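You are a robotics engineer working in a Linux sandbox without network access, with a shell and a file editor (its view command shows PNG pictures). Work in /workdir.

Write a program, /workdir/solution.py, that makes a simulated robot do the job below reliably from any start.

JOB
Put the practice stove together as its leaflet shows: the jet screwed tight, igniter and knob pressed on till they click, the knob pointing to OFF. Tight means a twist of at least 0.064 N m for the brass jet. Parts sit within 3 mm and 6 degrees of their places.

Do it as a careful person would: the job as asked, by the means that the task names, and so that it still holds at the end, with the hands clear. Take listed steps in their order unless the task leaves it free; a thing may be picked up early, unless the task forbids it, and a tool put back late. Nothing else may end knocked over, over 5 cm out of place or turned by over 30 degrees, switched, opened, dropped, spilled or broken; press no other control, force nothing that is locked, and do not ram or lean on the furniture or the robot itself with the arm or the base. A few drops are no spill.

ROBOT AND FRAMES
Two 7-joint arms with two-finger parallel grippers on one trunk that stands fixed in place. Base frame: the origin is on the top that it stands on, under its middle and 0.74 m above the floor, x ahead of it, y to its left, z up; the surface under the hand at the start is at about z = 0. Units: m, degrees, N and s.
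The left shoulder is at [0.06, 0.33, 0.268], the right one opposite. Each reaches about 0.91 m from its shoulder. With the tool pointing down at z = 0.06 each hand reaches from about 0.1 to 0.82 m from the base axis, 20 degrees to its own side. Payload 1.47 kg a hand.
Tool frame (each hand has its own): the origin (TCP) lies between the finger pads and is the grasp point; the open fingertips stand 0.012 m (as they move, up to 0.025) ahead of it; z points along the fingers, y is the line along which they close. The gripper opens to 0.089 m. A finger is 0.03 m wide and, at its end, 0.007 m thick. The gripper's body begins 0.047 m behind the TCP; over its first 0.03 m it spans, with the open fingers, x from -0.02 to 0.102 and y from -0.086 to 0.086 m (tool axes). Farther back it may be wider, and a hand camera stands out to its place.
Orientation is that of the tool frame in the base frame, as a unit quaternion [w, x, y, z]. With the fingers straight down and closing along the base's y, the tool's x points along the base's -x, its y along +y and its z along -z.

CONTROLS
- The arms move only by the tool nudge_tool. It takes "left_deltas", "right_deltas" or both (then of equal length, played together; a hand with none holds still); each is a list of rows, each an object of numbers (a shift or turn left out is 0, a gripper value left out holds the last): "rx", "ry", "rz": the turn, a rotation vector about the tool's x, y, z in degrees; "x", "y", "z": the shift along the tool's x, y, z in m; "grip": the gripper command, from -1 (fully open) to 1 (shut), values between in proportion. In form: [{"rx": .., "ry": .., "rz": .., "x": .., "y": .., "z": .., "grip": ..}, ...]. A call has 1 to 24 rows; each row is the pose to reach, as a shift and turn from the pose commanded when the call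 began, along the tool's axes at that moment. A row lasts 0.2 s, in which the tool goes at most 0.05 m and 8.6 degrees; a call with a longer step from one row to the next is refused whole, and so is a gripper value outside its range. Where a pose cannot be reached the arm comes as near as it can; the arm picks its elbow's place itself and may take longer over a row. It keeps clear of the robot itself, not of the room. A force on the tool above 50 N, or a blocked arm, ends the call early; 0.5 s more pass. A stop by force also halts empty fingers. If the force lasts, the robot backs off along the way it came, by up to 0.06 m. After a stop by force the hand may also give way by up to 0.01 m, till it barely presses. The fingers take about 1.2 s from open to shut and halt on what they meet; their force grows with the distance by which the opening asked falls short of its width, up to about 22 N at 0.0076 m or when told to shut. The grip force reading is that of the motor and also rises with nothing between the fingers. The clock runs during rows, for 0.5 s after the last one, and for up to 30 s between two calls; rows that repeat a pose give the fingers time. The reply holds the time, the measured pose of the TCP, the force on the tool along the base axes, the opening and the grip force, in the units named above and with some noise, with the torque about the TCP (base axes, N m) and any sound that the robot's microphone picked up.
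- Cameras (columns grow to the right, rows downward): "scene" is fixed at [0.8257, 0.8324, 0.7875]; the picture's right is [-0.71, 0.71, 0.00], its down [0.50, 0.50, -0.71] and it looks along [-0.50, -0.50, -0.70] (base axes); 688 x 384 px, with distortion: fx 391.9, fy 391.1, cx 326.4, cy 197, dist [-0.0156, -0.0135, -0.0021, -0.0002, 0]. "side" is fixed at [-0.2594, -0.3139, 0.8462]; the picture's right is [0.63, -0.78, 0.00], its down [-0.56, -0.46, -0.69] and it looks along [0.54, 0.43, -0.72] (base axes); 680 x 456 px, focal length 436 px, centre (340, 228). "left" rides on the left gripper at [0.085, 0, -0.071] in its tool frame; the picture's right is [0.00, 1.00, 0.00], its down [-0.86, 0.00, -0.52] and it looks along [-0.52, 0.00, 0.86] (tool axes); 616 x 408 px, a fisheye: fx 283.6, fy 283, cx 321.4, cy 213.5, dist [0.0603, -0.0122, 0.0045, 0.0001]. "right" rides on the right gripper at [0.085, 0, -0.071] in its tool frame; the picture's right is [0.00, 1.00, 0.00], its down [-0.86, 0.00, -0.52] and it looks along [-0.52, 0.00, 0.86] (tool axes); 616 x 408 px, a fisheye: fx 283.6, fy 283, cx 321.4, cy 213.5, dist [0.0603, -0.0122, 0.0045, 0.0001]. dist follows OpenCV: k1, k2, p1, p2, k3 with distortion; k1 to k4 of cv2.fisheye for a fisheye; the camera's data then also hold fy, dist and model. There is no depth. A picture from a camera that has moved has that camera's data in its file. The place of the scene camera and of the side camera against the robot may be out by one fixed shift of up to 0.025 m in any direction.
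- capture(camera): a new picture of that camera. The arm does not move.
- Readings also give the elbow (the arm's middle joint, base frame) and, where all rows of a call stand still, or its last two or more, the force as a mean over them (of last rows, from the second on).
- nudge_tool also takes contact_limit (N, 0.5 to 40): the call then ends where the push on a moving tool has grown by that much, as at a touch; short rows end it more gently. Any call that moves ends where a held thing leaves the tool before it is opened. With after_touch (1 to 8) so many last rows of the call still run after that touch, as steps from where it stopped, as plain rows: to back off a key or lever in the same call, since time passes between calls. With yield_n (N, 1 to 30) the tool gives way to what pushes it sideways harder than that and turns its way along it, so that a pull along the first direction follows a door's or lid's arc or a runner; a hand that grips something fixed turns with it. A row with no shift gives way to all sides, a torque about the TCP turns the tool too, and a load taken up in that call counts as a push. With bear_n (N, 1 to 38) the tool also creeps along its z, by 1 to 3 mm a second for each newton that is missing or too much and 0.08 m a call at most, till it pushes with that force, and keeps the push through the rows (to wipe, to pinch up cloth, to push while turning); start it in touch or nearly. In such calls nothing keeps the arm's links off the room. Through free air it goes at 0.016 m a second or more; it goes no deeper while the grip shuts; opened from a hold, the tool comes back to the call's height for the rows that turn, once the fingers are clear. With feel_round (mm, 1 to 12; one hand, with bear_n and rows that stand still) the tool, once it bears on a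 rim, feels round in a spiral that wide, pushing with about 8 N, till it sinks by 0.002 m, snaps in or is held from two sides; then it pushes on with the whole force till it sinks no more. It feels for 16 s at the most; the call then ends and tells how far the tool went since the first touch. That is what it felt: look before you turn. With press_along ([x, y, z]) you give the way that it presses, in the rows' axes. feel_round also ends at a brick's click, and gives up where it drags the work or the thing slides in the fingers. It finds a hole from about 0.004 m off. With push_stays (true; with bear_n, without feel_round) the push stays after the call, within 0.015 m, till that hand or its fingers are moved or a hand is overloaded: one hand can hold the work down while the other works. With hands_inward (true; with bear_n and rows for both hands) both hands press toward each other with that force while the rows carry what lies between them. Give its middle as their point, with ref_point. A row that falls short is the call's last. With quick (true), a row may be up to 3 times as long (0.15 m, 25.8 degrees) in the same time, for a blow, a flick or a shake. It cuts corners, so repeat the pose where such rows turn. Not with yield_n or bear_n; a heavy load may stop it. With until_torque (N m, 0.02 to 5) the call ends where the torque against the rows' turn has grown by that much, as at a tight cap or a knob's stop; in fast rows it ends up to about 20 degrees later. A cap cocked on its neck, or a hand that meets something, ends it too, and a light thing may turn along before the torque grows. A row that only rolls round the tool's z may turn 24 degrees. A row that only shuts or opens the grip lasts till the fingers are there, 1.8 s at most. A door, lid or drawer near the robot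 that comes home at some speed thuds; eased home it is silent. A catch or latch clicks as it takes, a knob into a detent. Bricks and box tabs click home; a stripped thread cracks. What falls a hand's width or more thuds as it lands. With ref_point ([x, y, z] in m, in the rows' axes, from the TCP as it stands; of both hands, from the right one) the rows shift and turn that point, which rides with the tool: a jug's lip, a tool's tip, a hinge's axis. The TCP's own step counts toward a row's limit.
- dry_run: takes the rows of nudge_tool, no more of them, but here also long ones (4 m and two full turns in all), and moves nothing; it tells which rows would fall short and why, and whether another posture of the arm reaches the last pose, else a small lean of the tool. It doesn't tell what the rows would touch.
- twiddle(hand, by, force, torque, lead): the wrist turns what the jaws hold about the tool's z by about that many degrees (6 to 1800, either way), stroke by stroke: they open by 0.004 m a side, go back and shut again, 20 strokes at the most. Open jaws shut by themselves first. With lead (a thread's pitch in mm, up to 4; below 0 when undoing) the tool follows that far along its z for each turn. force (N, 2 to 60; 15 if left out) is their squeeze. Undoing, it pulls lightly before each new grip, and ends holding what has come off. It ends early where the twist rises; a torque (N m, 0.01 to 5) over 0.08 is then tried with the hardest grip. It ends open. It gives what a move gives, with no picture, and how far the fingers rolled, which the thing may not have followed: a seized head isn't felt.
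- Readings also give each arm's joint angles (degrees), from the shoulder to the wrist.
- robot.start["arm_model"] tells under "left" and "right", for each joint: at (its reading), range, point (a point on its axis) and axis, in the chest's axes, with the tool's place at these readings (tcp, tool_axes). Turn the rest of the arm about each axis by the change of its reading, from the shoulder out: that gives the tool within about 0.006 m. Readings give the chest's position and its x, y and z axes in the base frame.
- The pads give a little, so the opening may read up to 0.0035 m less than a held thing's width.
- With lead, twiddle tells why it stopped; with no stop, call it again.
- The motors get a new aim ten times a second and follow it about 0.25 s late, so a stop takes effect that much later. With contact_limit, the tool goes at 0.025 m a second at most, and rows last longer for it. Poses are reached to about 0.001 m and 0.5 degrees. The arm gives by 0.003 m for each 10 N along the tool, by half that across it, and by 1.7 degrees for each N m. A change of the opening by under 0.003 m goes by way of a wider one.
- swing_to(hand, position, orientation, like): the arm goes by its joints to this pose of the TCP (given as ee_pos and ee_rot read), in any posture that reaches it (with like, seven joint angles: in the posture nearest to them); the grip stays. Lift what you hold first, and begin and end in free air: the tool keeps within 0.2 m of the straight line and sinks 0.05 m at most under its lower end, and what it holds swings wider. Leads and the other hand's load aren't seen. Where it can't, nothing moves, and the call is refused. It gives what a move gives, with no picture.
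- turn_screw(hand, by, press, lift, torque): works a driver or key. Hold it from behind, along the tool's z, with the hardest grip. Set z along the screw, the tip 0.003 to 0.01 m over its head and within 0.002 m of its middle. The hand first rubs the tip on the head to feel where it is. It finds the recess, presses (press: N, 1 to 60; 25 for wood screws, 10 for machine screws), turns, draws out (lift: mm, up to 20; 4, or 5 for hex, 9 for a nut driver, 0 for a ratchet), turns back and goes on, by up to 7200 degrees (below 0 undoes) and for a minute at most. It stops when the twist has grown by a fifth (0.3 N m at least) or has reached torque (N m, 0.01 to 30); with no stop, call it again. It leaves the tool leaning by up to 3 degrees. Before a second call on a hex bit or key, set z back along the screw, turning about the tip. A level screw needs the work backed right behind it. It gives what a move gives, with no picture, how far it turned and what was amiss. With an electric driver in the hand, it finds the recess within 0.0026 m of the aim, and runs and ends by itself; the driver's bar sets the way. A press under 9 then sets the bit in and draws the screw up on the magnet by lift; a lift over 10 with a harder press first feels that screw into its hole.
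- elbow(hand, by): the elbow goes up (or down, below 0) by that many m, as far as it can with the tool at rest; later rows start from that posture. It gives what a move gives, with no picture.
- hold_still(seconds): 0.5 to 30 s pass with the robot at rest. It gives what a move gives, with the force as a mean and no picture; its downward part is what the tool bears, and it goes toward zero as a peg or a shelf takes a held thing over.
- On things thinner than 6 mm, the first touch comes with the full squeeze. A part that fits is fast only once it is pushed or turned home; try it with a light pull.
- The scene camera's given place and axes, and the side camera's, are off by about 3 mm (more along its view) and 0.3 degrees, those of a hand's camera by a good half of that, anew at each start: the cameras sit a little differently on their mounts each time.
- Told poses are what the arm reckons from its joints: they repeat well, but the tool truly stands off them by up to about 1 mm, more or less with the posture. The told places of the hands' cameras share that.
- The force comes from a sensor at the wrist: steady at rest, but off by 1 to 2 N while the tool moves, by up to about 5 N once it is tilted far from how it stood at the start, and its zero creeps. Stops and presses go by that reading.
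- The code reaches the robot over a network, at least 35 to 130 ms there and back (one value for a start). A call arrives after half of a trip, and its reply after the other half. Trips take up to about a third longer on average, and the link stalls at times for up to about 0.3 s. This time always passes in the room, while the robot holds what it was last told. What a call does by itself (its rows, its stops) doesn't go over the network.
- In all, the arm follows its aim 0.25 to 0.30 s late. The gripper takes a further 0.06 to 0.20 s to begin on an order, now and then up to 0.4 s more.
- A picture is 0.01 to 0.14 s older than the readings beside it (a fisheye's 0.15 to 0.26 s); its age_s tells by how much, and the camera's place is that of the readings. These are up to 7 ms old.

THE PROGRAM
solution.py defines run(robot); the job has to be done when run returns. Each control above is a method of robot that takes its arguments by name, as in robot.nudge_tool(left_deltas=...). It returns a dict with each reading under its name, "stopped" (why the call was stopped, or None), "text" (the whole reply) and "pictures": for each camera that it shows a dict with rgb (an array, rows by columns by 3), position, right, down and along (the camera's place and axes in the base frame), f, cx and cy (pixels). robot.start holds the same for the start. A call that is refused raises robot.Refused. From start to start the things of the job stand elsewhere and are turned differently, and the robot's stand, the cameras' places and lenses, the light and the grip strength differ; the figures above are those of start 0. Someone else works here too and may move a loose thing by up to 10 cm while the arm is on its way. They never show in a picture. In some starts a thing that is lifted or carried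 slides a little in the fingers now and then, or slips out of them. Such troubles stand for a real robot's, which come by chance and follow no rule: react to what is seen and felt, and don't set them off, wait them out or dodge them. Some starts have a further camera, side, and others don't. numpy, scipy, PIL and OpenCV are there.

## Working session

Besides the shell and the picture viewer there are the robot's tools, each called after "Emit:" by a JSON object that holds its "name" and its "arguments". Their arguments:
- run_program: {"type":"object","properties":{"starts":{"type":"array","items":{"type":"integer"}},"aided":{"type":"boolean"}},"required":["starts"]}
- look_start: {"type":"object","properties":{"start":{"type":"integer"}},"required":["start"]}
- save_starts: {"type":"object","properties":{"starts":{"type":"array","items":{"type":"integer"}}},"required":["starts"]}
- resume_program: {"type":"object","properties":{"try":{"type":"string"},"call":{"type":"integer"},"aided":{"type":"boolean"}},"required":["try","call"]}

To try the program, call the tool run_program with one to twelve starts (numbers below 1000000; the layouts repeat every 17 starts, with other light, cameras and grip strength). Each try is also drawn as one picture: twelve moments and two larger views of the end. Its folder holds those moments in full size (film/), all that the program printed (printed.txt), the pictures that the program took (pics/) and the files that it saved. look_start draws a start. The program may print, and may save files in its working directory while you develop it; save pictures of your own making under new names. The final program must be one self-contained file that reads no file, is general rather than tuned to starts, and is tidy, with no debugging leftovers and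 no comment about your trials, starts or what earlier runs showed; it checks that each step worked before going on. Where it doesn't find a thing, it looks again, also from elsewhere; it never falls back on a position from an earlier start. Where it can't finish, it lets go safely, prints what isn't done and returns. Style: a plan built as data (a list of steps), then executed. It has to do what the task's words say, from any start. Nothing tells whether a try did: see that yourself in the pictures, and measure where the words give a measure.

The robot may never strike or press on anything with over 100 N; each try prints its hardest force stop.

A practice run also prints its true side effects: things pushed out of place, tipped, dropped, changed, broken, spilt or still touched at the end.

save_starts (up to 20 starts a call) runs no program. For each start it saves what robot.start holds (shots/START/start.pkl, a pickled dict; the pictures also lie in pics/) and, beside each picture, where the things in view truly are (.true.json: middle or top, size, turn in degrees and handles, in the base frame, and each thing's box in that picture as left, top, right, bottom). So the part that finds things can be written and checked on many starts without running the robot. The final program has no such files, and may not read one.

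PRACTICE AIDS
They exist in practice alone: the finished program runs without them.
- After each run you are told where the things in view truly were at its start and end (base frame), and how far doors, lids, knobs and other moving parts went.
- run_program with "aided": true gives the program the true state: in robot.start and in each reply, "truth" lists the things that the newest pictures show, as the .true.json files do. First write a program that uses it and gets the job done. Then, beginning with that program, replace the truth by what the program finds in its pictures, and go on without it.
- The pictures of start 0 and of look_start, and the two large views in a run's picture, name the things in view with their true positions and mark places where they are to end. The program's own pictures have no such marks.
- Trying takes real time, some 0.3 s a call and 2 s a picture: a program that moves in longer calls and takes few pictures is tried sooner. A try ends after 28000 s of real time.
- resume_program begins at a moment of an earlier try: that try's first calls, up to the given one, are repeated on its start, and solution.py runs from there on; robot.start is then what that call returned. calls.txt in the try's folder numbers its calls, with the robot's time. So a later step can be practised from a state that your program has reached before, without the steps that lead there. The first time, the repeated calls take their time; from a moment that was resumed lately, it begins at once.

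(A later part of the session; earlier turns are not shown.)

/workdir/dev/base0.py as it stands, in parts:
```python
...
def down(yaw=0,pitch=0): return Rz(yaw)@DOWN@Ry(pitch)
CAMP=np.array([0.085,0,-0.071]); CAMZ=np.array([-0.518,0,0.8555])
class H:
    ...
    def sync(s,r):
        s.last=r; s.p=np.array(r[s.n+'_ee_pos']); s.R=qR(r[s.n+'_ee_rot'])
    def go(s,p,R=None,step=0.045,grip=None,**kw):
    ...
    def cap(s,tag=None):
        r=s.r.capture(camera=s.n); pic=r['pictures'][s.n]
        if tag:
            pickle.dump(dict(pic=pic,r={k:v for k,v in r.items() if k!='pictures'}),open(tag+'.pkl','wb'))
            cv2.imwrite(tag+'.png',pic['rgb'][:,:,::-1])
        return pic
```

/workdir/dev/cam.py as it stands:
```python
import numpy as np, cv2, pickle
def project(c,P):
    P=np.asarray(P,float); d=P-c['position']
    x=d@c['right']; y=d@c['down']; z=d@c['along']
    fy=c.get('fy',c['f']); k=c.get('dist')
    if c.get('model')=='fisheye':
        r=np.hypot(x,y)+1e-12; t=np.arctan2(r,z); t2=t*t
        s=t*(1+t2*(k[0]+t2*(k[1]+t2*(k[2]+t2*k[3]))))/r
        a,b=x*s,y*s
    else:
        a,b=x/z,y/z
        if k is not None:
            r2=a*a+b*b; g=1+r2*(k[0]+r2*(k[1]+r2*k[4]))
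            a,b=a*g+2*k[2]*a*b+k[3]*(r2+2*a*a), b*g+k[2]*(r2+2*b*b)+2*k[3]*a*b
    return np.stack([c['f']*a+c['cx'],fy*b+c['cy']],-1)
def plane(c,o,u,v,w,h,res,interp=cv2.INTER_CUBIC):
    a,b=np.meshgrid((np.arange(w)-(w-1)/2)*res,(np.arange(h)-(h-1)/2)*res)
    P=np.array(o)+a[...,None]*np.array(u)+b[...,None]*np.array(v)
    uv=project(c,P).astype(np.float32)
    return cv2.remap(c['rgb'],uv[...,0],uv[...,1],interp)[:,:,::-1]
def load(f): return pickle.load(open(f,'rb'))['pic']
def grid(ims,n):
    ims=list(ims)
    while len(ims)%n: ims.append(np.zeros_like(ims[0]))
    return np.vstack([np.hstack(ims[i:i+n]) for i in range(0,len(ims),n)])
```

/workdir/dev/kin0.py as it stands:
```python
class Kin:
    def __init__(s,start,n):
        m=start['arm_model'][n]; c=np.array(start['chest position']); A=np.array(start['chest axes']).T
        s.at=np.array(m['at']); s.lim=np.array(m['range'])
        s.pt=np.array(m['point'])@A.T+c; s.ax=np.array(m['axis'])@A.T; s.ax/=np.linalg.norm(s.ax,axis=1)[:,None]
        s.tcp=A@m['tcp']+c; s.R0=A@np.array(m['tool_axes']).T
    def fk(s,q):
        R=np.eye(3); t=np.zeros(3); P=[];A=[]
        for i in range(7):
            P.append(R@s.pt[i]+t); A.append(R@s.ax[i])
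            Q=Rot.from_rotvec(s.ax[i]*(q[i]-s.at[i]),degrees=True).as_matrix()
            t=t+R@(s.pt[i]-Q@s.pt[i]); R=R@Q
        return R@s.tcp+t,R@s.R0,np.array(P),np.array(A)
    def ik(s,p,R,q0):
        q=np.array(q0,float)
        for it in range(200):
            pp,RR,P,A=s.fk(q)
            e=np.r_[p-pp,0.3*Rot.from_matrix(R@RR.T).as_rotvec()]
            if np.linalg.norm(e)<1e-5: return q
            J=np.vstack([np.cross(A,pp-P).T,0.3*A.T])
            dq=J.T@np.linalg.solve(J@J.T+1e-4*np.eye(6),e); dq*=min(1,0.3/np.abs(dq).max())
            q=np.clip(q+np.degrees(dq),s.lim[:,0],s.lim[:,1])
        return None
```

Emit:
{"name": "run_program", "arguments": {"starts": [4]}}

```text
start 4: the program crashed; ended at 79 s after 59 calls; force stops 0; side effects: none; picture: runs/004_start4/film.png
truly, at the start (base frame, m): drip ring middle [0.488, 0.512, 0.007], turned 97.0 degrees; burner cup middle [0.306, 0.386, 0.018], turned -156.0 degrees; brass flame ring middle [0.169, 0.551, 0.009], turned 101.0 degrees; flame ring cover middle [0.297, -0.168, 0.006], turned 93.0 degrees; brass crown middle [0.227, -0.372, 0.011], turned 102.0 degrees; crown cap middle [0.147, 0.163, 0.007], turned -163.0 degrees; pan prong middle [0.55, -0.162, 0.044], turned 177.0 degrees; pan prong middle [0.547, -0.212, 0.044], turned 177.0 degrees; pan prong middle [0.544, -0.262, 0.044], turned 177.0 degrees; pan prong middle [0.541, -0.312, 0.044], turned 177.0 degrees; brass jet middle [0.139, 0.414, 0.008], turned -172.0 degrees; spark igniter middle [0.164, 0.271, 0.017], turned -160.0 degrees; stove knob middle [0.057, -0.126, 0.014], turned -40.0 degrees; prong holder middle [0.539, -0.237, 0.018], turned -93.0 degrees; practice stove middle [0.32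, 0.074, 0.047], turned -90.0 degrees; stove leaflet middle [0.63, 0.103, 0.133], turned -91.0 degrees
truly, at the end (base frame, m): drip ring middle [0.488, 0.512, 0.007], turned 97.0 degrees; burner cup middle [0.306, 0.386, 0.018], turned -156.0 degrees; brass flame ring middle [0.169, 0.551, 0.009], turned 101.0 degrees; flame ring cover middle [0.297, -0.168, 0.006], turned 93.0 degrees; brass crown middle [0.227, -0.372, 0.011], turned 102.0 degrees; crown cap middle [0.147, 0.163, 0.007], turned -163.0 degrees; pan prong middle [0.55, -0.162, 0.044], turned 177.0 degrees; pan prong middle [0.547, -0.212, 0.044], turned 177.0 degrees; pan prong middle [0.544, -0.262, 0.044], turned 177.0 degrees; pan prong middle [0.541, -0.312, 0.044], turned 177.0 degrees; brass jet middle [0.139, 0.414, 0.008], turned -172.0 degrees; spark igniter middle [0.164, 0.271, 0.017], turned -160.0 degrees; stove knob middle [0.057, -0.126, 0.014], turned -40.0 degrees; practice stove middle [0.32, 0.074, 0.047], turned -90.0 degrees; prong holder middle [0.539, -0.237, 0.018], turned -93.0 degrees; stove leaflet middle [0.63, 0.103, 0.133], turned -91.0 degrees
opped in row 9 (right hand): the force on the tool changed by as much as was asked; the commanded pose now lies on the row's line, as far along as the tool got
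-0.6 0.0708 0.1 [0.4002, -0.4203, 0.0186] [0.5, 0.1, 0.6]
go right [ 0.4   -0.42   0.005] err 0.0176 stopped in row 7 (right hand): the force on the tool changed by as much as was asked; the commanded pose now lies on the row's line, as far along as the tool got
-0.2 0.0528 0.1 [0.4007, -0.4201, 0.0226] [-0.1, -0.4, 0.7]
go right [ 0.4   -0.42   0.005] err 0.0195 stopped in row 6 (right hand): the force on the tool changed by as much as was asked; the commanded pose now lies on the row's line, as far along as the tool got
0.2 0.036 0.0 [0.4001, -0.4209, 0.0245] [-0.3, -0.3, 0.3]
go right [ 0.4   -0.42   0.005] err 0.0205 stopped in row 5 (right hand): the force on the tool changed by as much as was asked; the commanded pose now lies on the row's line, as far along as the tool got
0.5 0.0219 0.1 [0.3999, -0.4204, 0.0255] [0.3, -0.2, 0.4]
go right [ 0.4   -0.42   0.005] err 0.0202 stopped in row 6 (right hand): the force on the tool changed by as much as was asked; the commanded pose now lies on the row's line, as far along as the tool got
0.7 0.0129 0.1 [0.3998, -0.4207, 0.0252] [-0.2, 0.1, 0.0]
go right [ 0.4   -0.42   0.005] err 0.02 stopped in row 6 (right hand): the force on the tool changed by as much as was asked; the commanded pose now lies on the row's line, as far along as the tool got
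0.85 0.006 0.1 [0.4007, -0.4206, 0.025] [-0.1, 0.0, 0.2]
go right [ 0.4   -0.42   0.005] err 0.0196 stopped in row 6 (right hand): the force on the tool changed by as much as was asked; the commanded pose now lies on the row's line, as far along as the tool got
1 0.0 22.5 [0.4002, -0.4201, 0.0245] [0.1, 0.0, 0.1]
[  39.6473   -0.1391  -33.1997  160.0291  107.48    116.8992 -157.5105] [0.33   0.0552 0.3341]
Traceback (most recent call last):
  File "solution.py", line 101, in run
    r=robot.swing_to(hand='left',position=pl.tolist(),orientation=Rq(Rl)); L.sync(r)
Refused: it found no way there; nothing moved
```

```bash
cd /workdir; head -45 runs/004_start4/printed.txt | cut -c1-420; head -12 runs/004_start4/calls.txt; tail -3 runs/004_start4/calls.txt
```

```text
left (array([-0.0409,  0.3301,  1.1505]), array([[-1.    , -0.0002,  0.    ],
       [ 0.0002, -1.    ,  0.    ],
       [ 0.    ,  0.    ,  1.    ]]), array([[ 0.0601,  0.33  ,  0.2681],
       [ 0.0601,  0.33  ,  0.2681],
       [ 0.0601,  0.33  ,  0.5612],
       [ 0.1126,  0.33  ,  0.5611],
       [ 0.0351,  0.33  ,  0.9037],
       [ 0.0351,  0.33  ,  0.9037],
       [-0.0409,  0.33  ,  1.0007]]), array([[ 0.    ,  0.    , -1.    ],
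       [ 0.0001,  1.    ,  0.    ],
       [-0.0001,  0.    , -1.    ],
       [ 0.0002,  1.    ,  0.    ],
       [-0.0001,  0.0001, -1.    ],
       [ 0.0002,  1.    ,  0.    ],
       [-0.    , -0.    , -1.    ]]))
right (array([-0.0409, -0.3301,  1.1504]), array([[-1.    , -0.0003,  0.0002],
       [ 0.0003, -1.    , -0.0001],
       [ 0.0002, -0.0001,  1.    ]]), array([[ 0.0599, -0.33  ,  0.2681],
       [ 0.0599, -0.33  ,  0.2681],
       [ 0.06  , -0.3301,  0.5611],
       [ 0.1124, -0.3301,  0.5611],
       [ 0.035 , -0.3301,  0.9037],
       [ 0.035 , -0.3301,  0.9037],
       [-0.0409, -0.3301,  1.0006]]), array([[ 0.    ,  0.    ,  1.    ],
       [ 0.0002,  1.    ,  0.    ],
       [ 0.    , -0.    ,  1.    ],
       [ 0.0003,  1.    ,  0.    ],
       [ 0.0002, -0.    ,  1.    ],
       [ 0.0003,  1.    ,  0.0001],
       [ 0.0002, -0.0001,  1.    ]]))
want [  13.3  -38.3  -14.   145.6   -9.1   72.  -175. ] got [13.4, -38.6, -14.4, 145.8, -9.1, 71.9, -175.1] 2.1 [ 0.3499 -0.3505  0.25  ] [ 0.3496 -0.3507  0.2501] clock: 2.1
  after nudge [24.2, -38.4, -25.3, 152.1, -17.0, 64.7, -168.6] 3.2
  after nudge [26.4, -41.3, -24.3, 145.3, -16.4, 74.0, -167.7] 4.3
want [  3.6 -37.2  -6.2 145.8  -3.9  71.4  89.9] got [4.4, -37.5, -6.8, 145.8, -4.5, 71.5, 90.5] 10.2 [ 0.3497 -0.3503  0.2503] [ 0.3493 -0.3504  0.2505] clock: 10.2
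  after nudge [3.9, -35.0, -7.1, 152.7, -4.7, 62.2, 90.3] 11.3
  after nudge [5.0, -37.7, -7.2, 145.9, -4.8, 71.4, 90.8] 12.6
want [-46.1 -39.9   4.5 164.3   3.5  55.6  45.3] got [-45.7, -39.9, 4.1, 164.2, 3.2, 55.8, 45.4] 14.5 [ 0.2499 -0.4996  0.15  ] [ 0.2497 -0.4995  0.1503] clock: 14.5
  after nudge [-45.6, -32.0, 4.5, 168.9, 3.3, 43.3, 45.5] 15.6
  after nudge [-45.5, -40.1, 3.9, 164.3, 3.0, 55.6, 45.6] 16.7
want [-26.6 -33.7  26.8 158.   18.   54.1  75.5] got [-27.4, -34.0, 27.9, 158.0, 18.3, 54.2, 75.3] 18.1 [ 0.3501 -0.3298  0.15  ] [ 0.3499 -0.3302  0.15  ] clock: 18.1
  after nudge [-27.8, -26.0, 30.9, 162.1, 19.3, 42.3, 75.9] 19.2
  after nudge [-26.9, -34.1, 27.3, 158.2, 18.3, 54.0, 75.2] 20.5
right hand would fall short: row 1 (row 1: the arm would meet the robot's body; short by 0.111 m and 0.0 degrees; no clear posture reaches the last pose from here)
every row is in reach
go right [ 0.4   -0.42   0.005] err 0.0074 stopped in row 12 (right hand): the force on the tool changed by as much as was asked; the commanded pose now lies on the row's line, as far along as the tool got
1 2.1 s swing_to
2 3.2 s nudge_tool
3 4.3 s nudge_tool
4 10.2 s swing_to
5 11.3 s nudge_tool
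6 12.6 s nudge_tool
7 14.5 s swing_to
8 15.6 s nudge_tool
9 16.7 s nudge_tool
10 18.1 s swing_to
11 19.2 s nudge_tool
12 20.5 s nudge_tool
56 74.7 s nudge_tool
57 77.9 s nudge_tool
58 79.2 s nudge_tool
```

```bash
cd /workdir; cat dev/base0.py dev/kin0.py > solution.py; cat >> solution.py <<'EOF'
np.set_printoptions(precision=4,suppress=True,linewidth=200)
def tip(w): return 0.0253-1.05*(0.055-np.sqrt(0.055**2-(w/2-0.01)**2))
def run(robot):
    L=H(robot,'left'); R=H(robot,'right')
    K={n:Kin(robot.start,n) for n in('left','right')}
    T={t['name']:np.array(t['centre']) for t in robot.start['truth']}
    R.go([0.4,-0.2,0.3],down(0))
    L.go([0.4,0.3,0.35])
    along=np.array([0,-1.,0]); right=np.array([1.,0,0]); dn=np.cross(along,right)
    C=np.array([[0,1,0],[-0.8555,0,-0.518],[-0.518,0,0.8555]])
    Rl=np.array([right,dn,along]).T@C
    print(Rl)
    def cam(z,y=0.08): 
        return np.array([0.4,y,z])-Rl@CAMP
    L.go(cam(0.37,0.2),Rl); L.go(cam(0.37),Rl)
    for yaw in(0,90):
        R.go([0.4,-0.2,0.3],down(yaw+0.0))
        for g in([1,-1] if yaw==0 else [-1,0,0.5,1]):
            robot.nudge_tool(right_deltas=[dict(grip=g)]); robot.hold_still(seconds=0.5)
            L.cap(f'grip{yaw}_{g}'); R.cap(f'self{yaw}_{g}')
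    L.go(cam(0.29,0.0),Rl)
    def grip(w): R.sync(robot.nudge_tool(right_deltas=[dict(grip=float(1-2*w/0.089))]))
    for name,off,w,zt in[('flame ring cover',0.0365,0.023,0.002),('brass crown',0,0.04,0.011),('pan prong',0,0.01,0.062)]:
        t=T[name].copy(); yaw=90
        if name=='pan prong': yaw=-3; t[0]-=0.015
        Rg=down(yaw); p=np.r_[t[:2],0]+Rg[:,1]*off
        grip(w+0.016)
        R.go(p+[0,0,0.2],Rg); R.go(p+[0,0,zt+tip(w)+0.03]);R.cap(name[-5:]+'_pre'); R.go(p+[0,0,zt+tip(w)],step=0.01)
        r=robot.nudge_tool(right_deltas=[dict(grip=1)]); print(name,r['text'])
        R.go(p+[0,0,0.2],step=0.02);R.cap(name[-5:]+'_held')
        r=robot.hold_still(seconds=1); print(r['right_force'],r['right_torque'],r['right_opening'])
        for yaw in (0,90):
            R.go([0.4,-0.16,0.32],down(yaw)); L.cap(name[-5:]+f'_side{yaw}')
        R.go(p+[0,0,0.2],Rg); R.go(p+[0,0,zt+tip(w)+0.04]); R.go(p+[0,0,zt+tip(w)],step=0.005); grip(w+0.016); R.go(p+[0,0,0.2])
EOF
```

```text
(no output)
```

Emit:
{"name": "run_program", "arguments": {"starts": [4], "aided": true}}

```text
start 4: the program ran to its end; ended at 192 s after 176 calls; force stops 0; side effects: none; picture: runs/005_start4/film.png
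truly, at the start (base frame, m): drip ring middle [0.488, 0.512, 0.007], turned 97.0 degrees; burner cup middle [0.306, 0.386, 0.018], turned -156.0 degrees; brass flame ring middle [0.169, 0.551, 0.009], turned 101.0 degrees; flame ring cover middle [0.297, -0.168, 0.006], turned 93.0 degrees; brass crown middle [0.227, -0.372, 0.011], turned 102.0 degrees; crown cap middle [0.147, 0.163, 0.007], turned -163.0 degrees; pan prong middle [0.55, -0.162, 0.044], turned 177.0 degrees; pan prong middle [0.547, -0.212, 0.044], turned 177.0 degrees; pan prong middle [0.544, -0.262, 0.044], turned 177.0 degrees; pan prong middle [0.541, -0.312, 0.044], turned 177.0 degrees; brass jet middle [0.139, 0.414, 0.008], turned -172.0 degrees; spark igniter middle [0.164, 0.271, 0.017], turned -160.0 degrees; stove knob middle [0.057, -0.126, 0.014], turned -40.0 degrees; prong holder middle [0.539, -0.237, 0.018], turned -93.0 degrees; practice stove middle [0.32, 0.074, 0.047], turned -90.0 degrees; stove leaflet middle [0.63, 0.103, 0.133], turned -91.0 degrees
truly, at the end (base frame, m): drip ring middle [0.488, 0.512, 0.007], turned 97.0 degrees; burner cup middle [0.306, 0.386, 0.018], turned -156.0 degrees; brass flame ring middle [0.169, 0.551, 0.009], turned 101.0 degrees; flame ring cover middle [0.25, -0.15, 0.005], turned 90.0 degrees; brass crown middle [0.227, -0.372, 0.011], turned 102.0 degrees; crown cap middle [0.147, 0.163, 0.007], turned -163.0 degrees; pan prong middle [0.55, -0.162, 0.044], turned 177.0 degrees; pan prong middle [0.547, -0.212, 0.044], turned 177.0 degrees; pan prong middle [0.544, -0.262, 0.044], turned 177.0 degrees; pan prong middle [0.541, -0.312, 0.044], turned 177.0 degrees; spark igniter middle [0.164, 0.271, 0.017], turned -160.0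 degrees; stove knob middle [0.057, -0.126, 0.014], turned -40.0 degrees; prong holder middle [0.539, -0.237, 0.018], turned -93.0 degrees; practice stove middle [0.32, 0.074, 0.047], turned -90.0 degrees; stove leaflet middle [0.63, 0.103, 0.133], turned -91.0 degrees
0, 0.0, 1.0]]
go right [ 0.2605 -0.168   0.2   ] err 0.154 stopped in row 3 (right hand): the held thing left the tool; the commanded pose is now the measured one
[0.1, -0.2, -0.1] [0.03, 0.03, 0.0] 0.0
go right [ 0.2605 -0.168   0.0273] err 0.0082 None
go right [ 0.2605 -0.168   0.2   ] err 0.0045 None
go right [ 0.227 -0.372  0.2  ] err 0.0942 None
go right [ 0.227  -0.372   0.0653] err 0.162 None
go right [ 0.227  -0.372   0.0353] err 0.1862 None
brass crown clock: 65.7
left_ee_pos: [0.3966, -0.0105, 0.3818]
left_ee_rot: [0.337, 0.596, 0.646, -0.338]
left_force: [-0.2, -0.1, -0.1]
left_mean force: [-0.1, 0.02, 0.01]
left_torque: [-0.02, 0.0, 0.01]
left_opening: 0.0888
left_gripper_force: 0.1
left_joint angles: [149.3, -115.6, -42.7, 129.6, -84.8, 84.8, -175.2]
left_elbow: [0.32, 0.4431, 0.1759]
right_ee_pos: [0.2409, -0.2799, 0.1966]
right_ee_rot: [-0.007, -0.701, 0.713, -0.001]
right_force: [0.0, 0.0, 0.1]
right_mean force: [-0.06, 0.08, 0.02]
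right_torque: [0.0, 0.0, -0.01]
right_opening: 0.0
right_gripper_force: 22.7
right_joint angles: [113.1, -115.8, -39.4, 156.8, -49.9, 133.0, -175.2]
right_elbow: [0.201, -0.5758, 0.177]
right joints allow a turn about the tool's z of: [360.0, 0.0]
chest position: [-0.0, -0.0, 0.2681]
chest axes: [[1.0, 0.0, 0.0], [0.0, 1.0, 0.0], [0.0, 0.0, 1.0]]
go right [ 0.227 -0.372  0.2  ] err 0.0902 None
[-0.1, 0.2, -0.2] [-0.01, -0.01, 0.0] 0.0
go right [ 0.227 -0.372  0.2  ] err 0.0922 None
go right [ 0.227  -0.372   0.0753] err 0.1823 None
go right [ 0.227  -0.372   0.0353] err 0.1201 None
go right [ 0.227 -0.372  0.2  ] err 0.0746 None
pan prong clock: 173.2
left_ee_pos: [0.3965, -0.0106, 0.3817]
left_ee_rot: [0.337, 0.596, 0.646, -0.338]
left_force: [0.0, 0.0, 0.2]
left_mean force: [-0.07, -0.12, 0.13]
left_torque: [0.0, 0.02, -0.02]
left_opening: 0.0888
left_gripper_force: 0.1
left_joint angles: [149.2, -115.5, -42.8, 129.7, -84.8, 84.7, -175.2]
left_elbow: [0.3199, 0.4432, 0.176]
right_ee_pos: [0.5257, -0.3118, 0.0875]
right_ee_rot: [-0.001, 0.027, 1.0, -0.001]
right_force: [0.2, 0.3, 0.0]
right_mean force: [0.19, -0.03, -0.04]
right_torque: [0.08, 0.03, -0.01]
right_opening: 0.0099
right_gripper_force: 28.4
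right_joint angles: [111.5, -97.3, -76.5, 121.2, -89.4, 105.5, -125.0]
right_elbow: [0.215, -0.5829, 0.243]
right joints allow a turn about the tool's z of: [300.0, -50.0]
chest position: [-0.0, -0.0, 0.2681]
chest axes: [[1.0, 0.0, 0.0], [0.0, 1.0, 0.0], [0.0, 0.0, 1.0]]
[0.4, 0.0, -1.7] [0.0, 0.05, 0.0] 0.0099
```

```bash
cd /workdir/runs/005_start4; grep -E "opening|^go|force:" printed.txt | head -12 | cut -c1-200; python3 -c "
import sys; sys.path.insert(0,'/workdir/dev')
from cam import *
ims=[]
for f in ['grip0_1','grip90_-1','grip90_0','grip90_1']:
    c=load(f+'.pkl'); print(c['position'],c['along'])
    im=plane(c,[0.4,-0.2,0.42],[-1,0,0],[0,0,-1],450,560,0.0006)
    im=cv2.convertScaleAbs(im,alpha=1.5)
    for k in range(-12,13,2):
        x=int(224.5+k*0.01/0.0006); cv2.line(im,(x,0),(x,560),(0,255,0) if k else (0,0,255),1) if k%4==0 else None
    for k in range(-2,28,2):
        y=int(279.5+(0.12-k*0.01)/0.0006); cv2.line(im,(0,y),(30,y),(0,255,255),1); cv2.putText(im,str(k),(32,y+4),0,0.4,(0,255,255))
    ims.append(im)
a=grid(ims,4)
b=grid([cv2.resize(cv2.rotate(load(f+'.pkl')['rgb'][:,:,::-1],cv2.ROTATE_180),(600,397)) for f in ['cover_pre','cover_held','prong_held']],3)
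ims=[]
for f in ['prong_side0','prong_side90']:
    c=load(f+'.pkl')
    im=plane(c,[0.4,-0.16,0.3],[-1,0,0],[0,0,-1],900,440,0.0003); ims.append(cv2.convertScaleAbs(im,alpha=1.8))
cv2.imwrite('/workdir/v/a.png',np.vstack([a,b,np.hstack(ims)]))
"
```

```text
go left [0.4    0.0952 0.4059] err 0.0203 None
go left [ 0.4    -0.0248  0.4059] err 0.057 None
go left [ 0.4    -0.1048  0.3259] err 0.1095 None
go right [ 0.2605 -0.168   0.0273] err 0.0084 None
left_force: [-0.1, 0.1, 0.0]
left_mean force: [-0.04, -0.01, 0.04]
left_opening: 0.0888
left_gripper_force: 0.1
right_force: [0.1, -0.5, 5.5]
right_mean force: [-0.16, -0.34, 5.28]
right_opening: 0.0
right_gripper_force: 22.2
[0.3885 0.1379 0.3727] [ 0.0742 -0.9964 -0.0419]
[0.3885 0.1379 0.3727] [ 0.0742 -0.9964 -0.0419]
[0.3885 0.1379 0.3727] [ 0.0742 -0.9964 -0.0419]
[0.3884 0.1379 0.3727] [ 0.0742 -0.9964 -0.0419]
```

View /workdir/v/a.png

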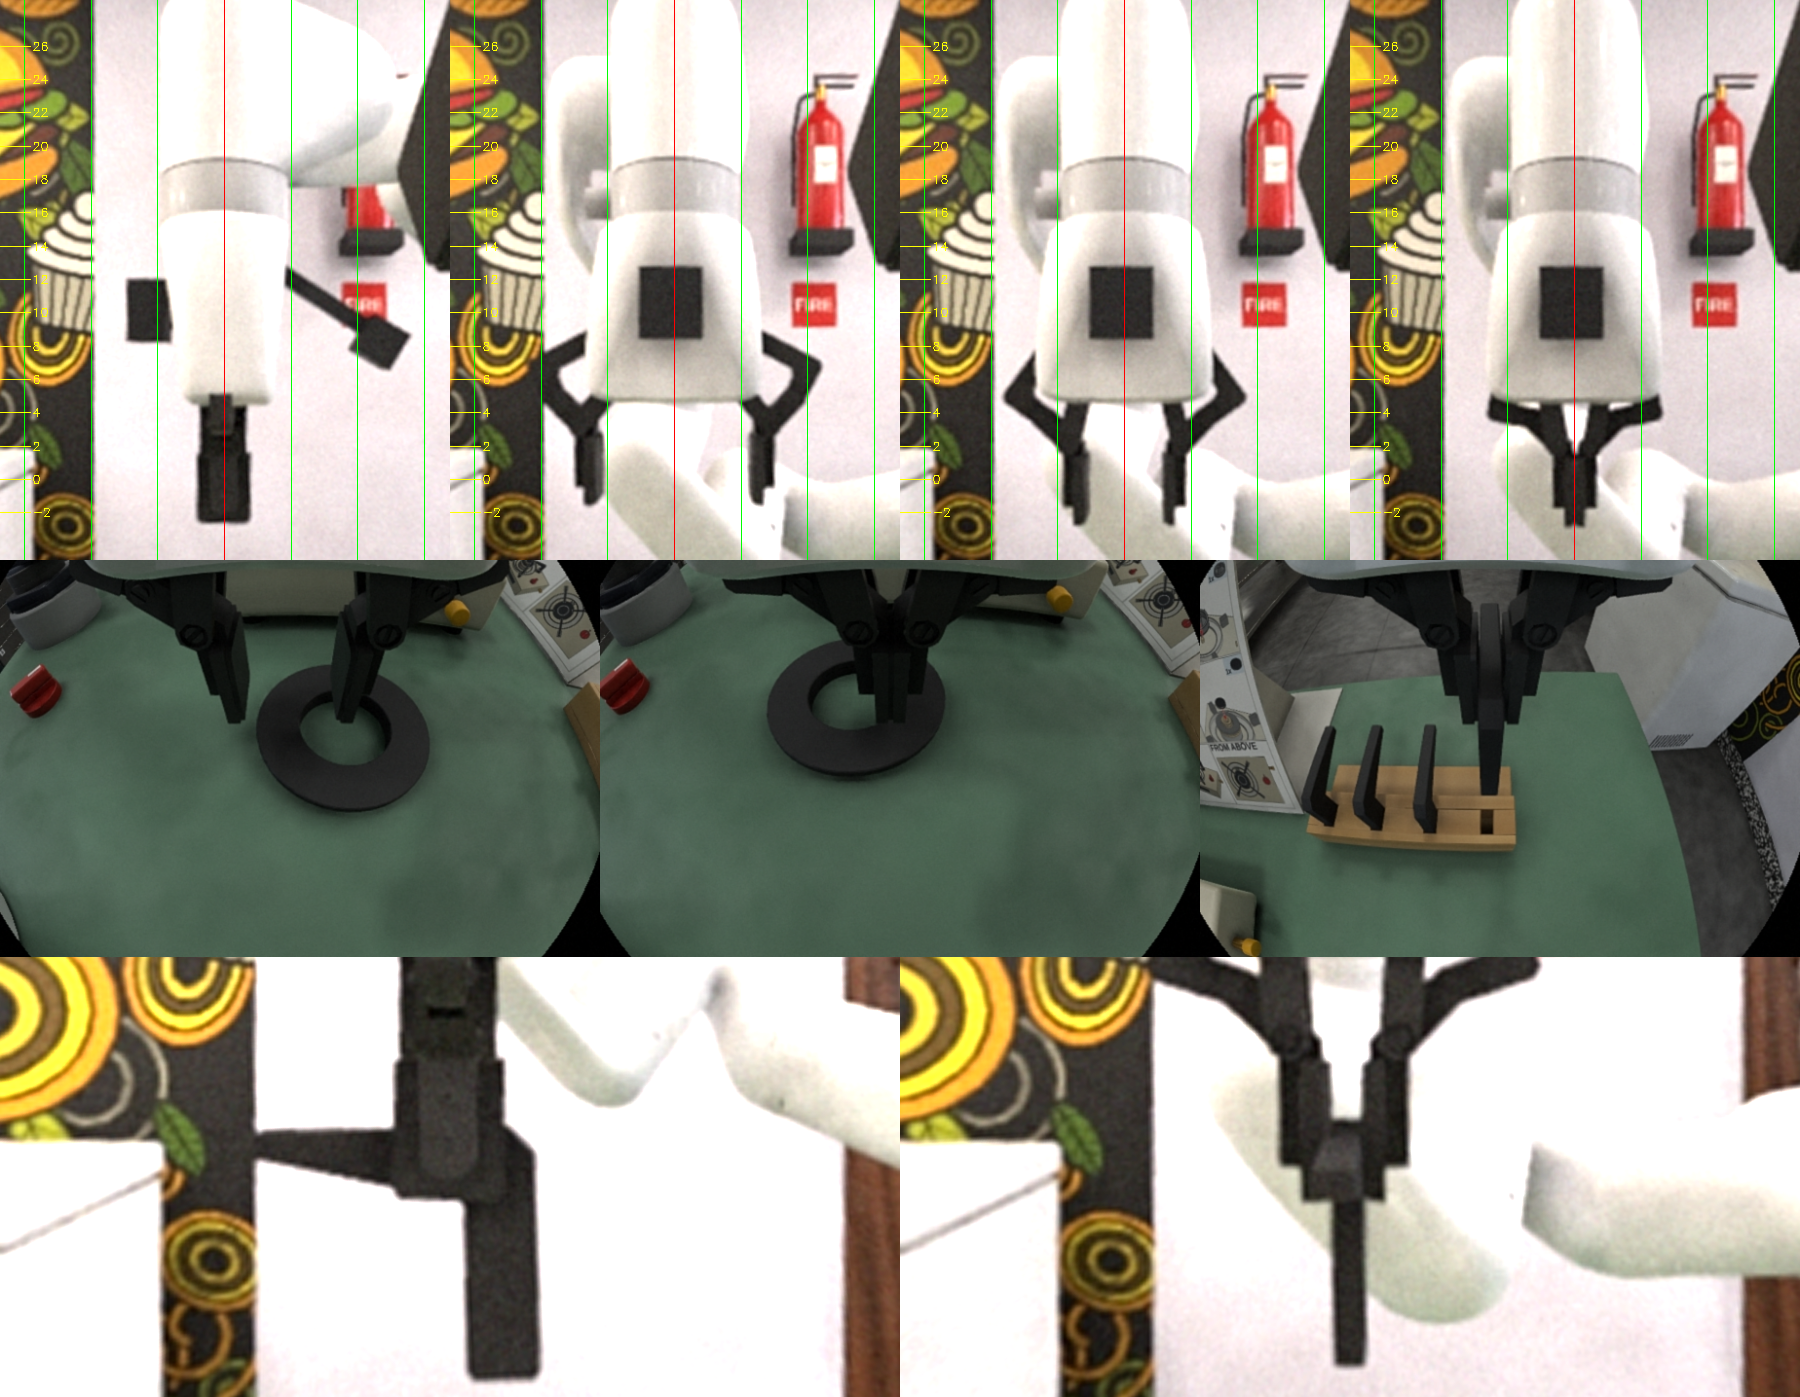

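```bash
cd /workdir/runs/003_start4; python3 -c "
import sys; sys.path.insert(0,'/workdir/dev')
from cam import *
ims=[]
for f in ['stove0','stove2']:
    c=load(f+'.pkl')
    im=plane(c,[0.32,0.085,0.068],[0,-1,0],[-1,0,0],900,640,0.0004).copy()
    for k in range(-16,17,2):
        x=int(449.5+k*25); cv2.line(im,(x,0),(x,12),(0,0,255)); cv2.putText(im,'%d'%(85-k*10),(x-10,24),0,0.35,(0,0,255))
        y=int(319.5+k*25); cv2.line(im,(0,y),(12,y),(0,0,255)); cv2.putText(im,'%d'%(-k*10),(14,y+4),0,0.35,(0,0,255))
    ims.append(im)
z=[]
for f,p in [('stove2',[0.32,0.139,0.073]),('stove3',[0.32,0.139,0.073]),('stove3',[0.374,0.139,0.073]),('stove4',[0.374,0.139,0.073]),('spin1',[0.32,-0.028,0.075]),('spin2',[0.32,-0.028,0.075]),('spin0',[0.32,-0.028,0.075]),('stove2',[0.236,0.054,0.085]),('stove3',[0.405,0.224,0.085])]:
    c=load(f+'.pkl'); u,v=project(c,p); u,v=int(u),int(v); s=20 if len(z)<7 else 50
    z.append(cv2.resize(c['rgb'][v-s:v+s,u-s:u+s,::-1][::-1,::-1],(200,200),interpolation=cv2.INTER_CUBIC))
cv2.imwrite('/workdir/v/a.png',np.vstack([np.hstack(ims),np.hstack(z)]))
"
```

```text
(no output)
```

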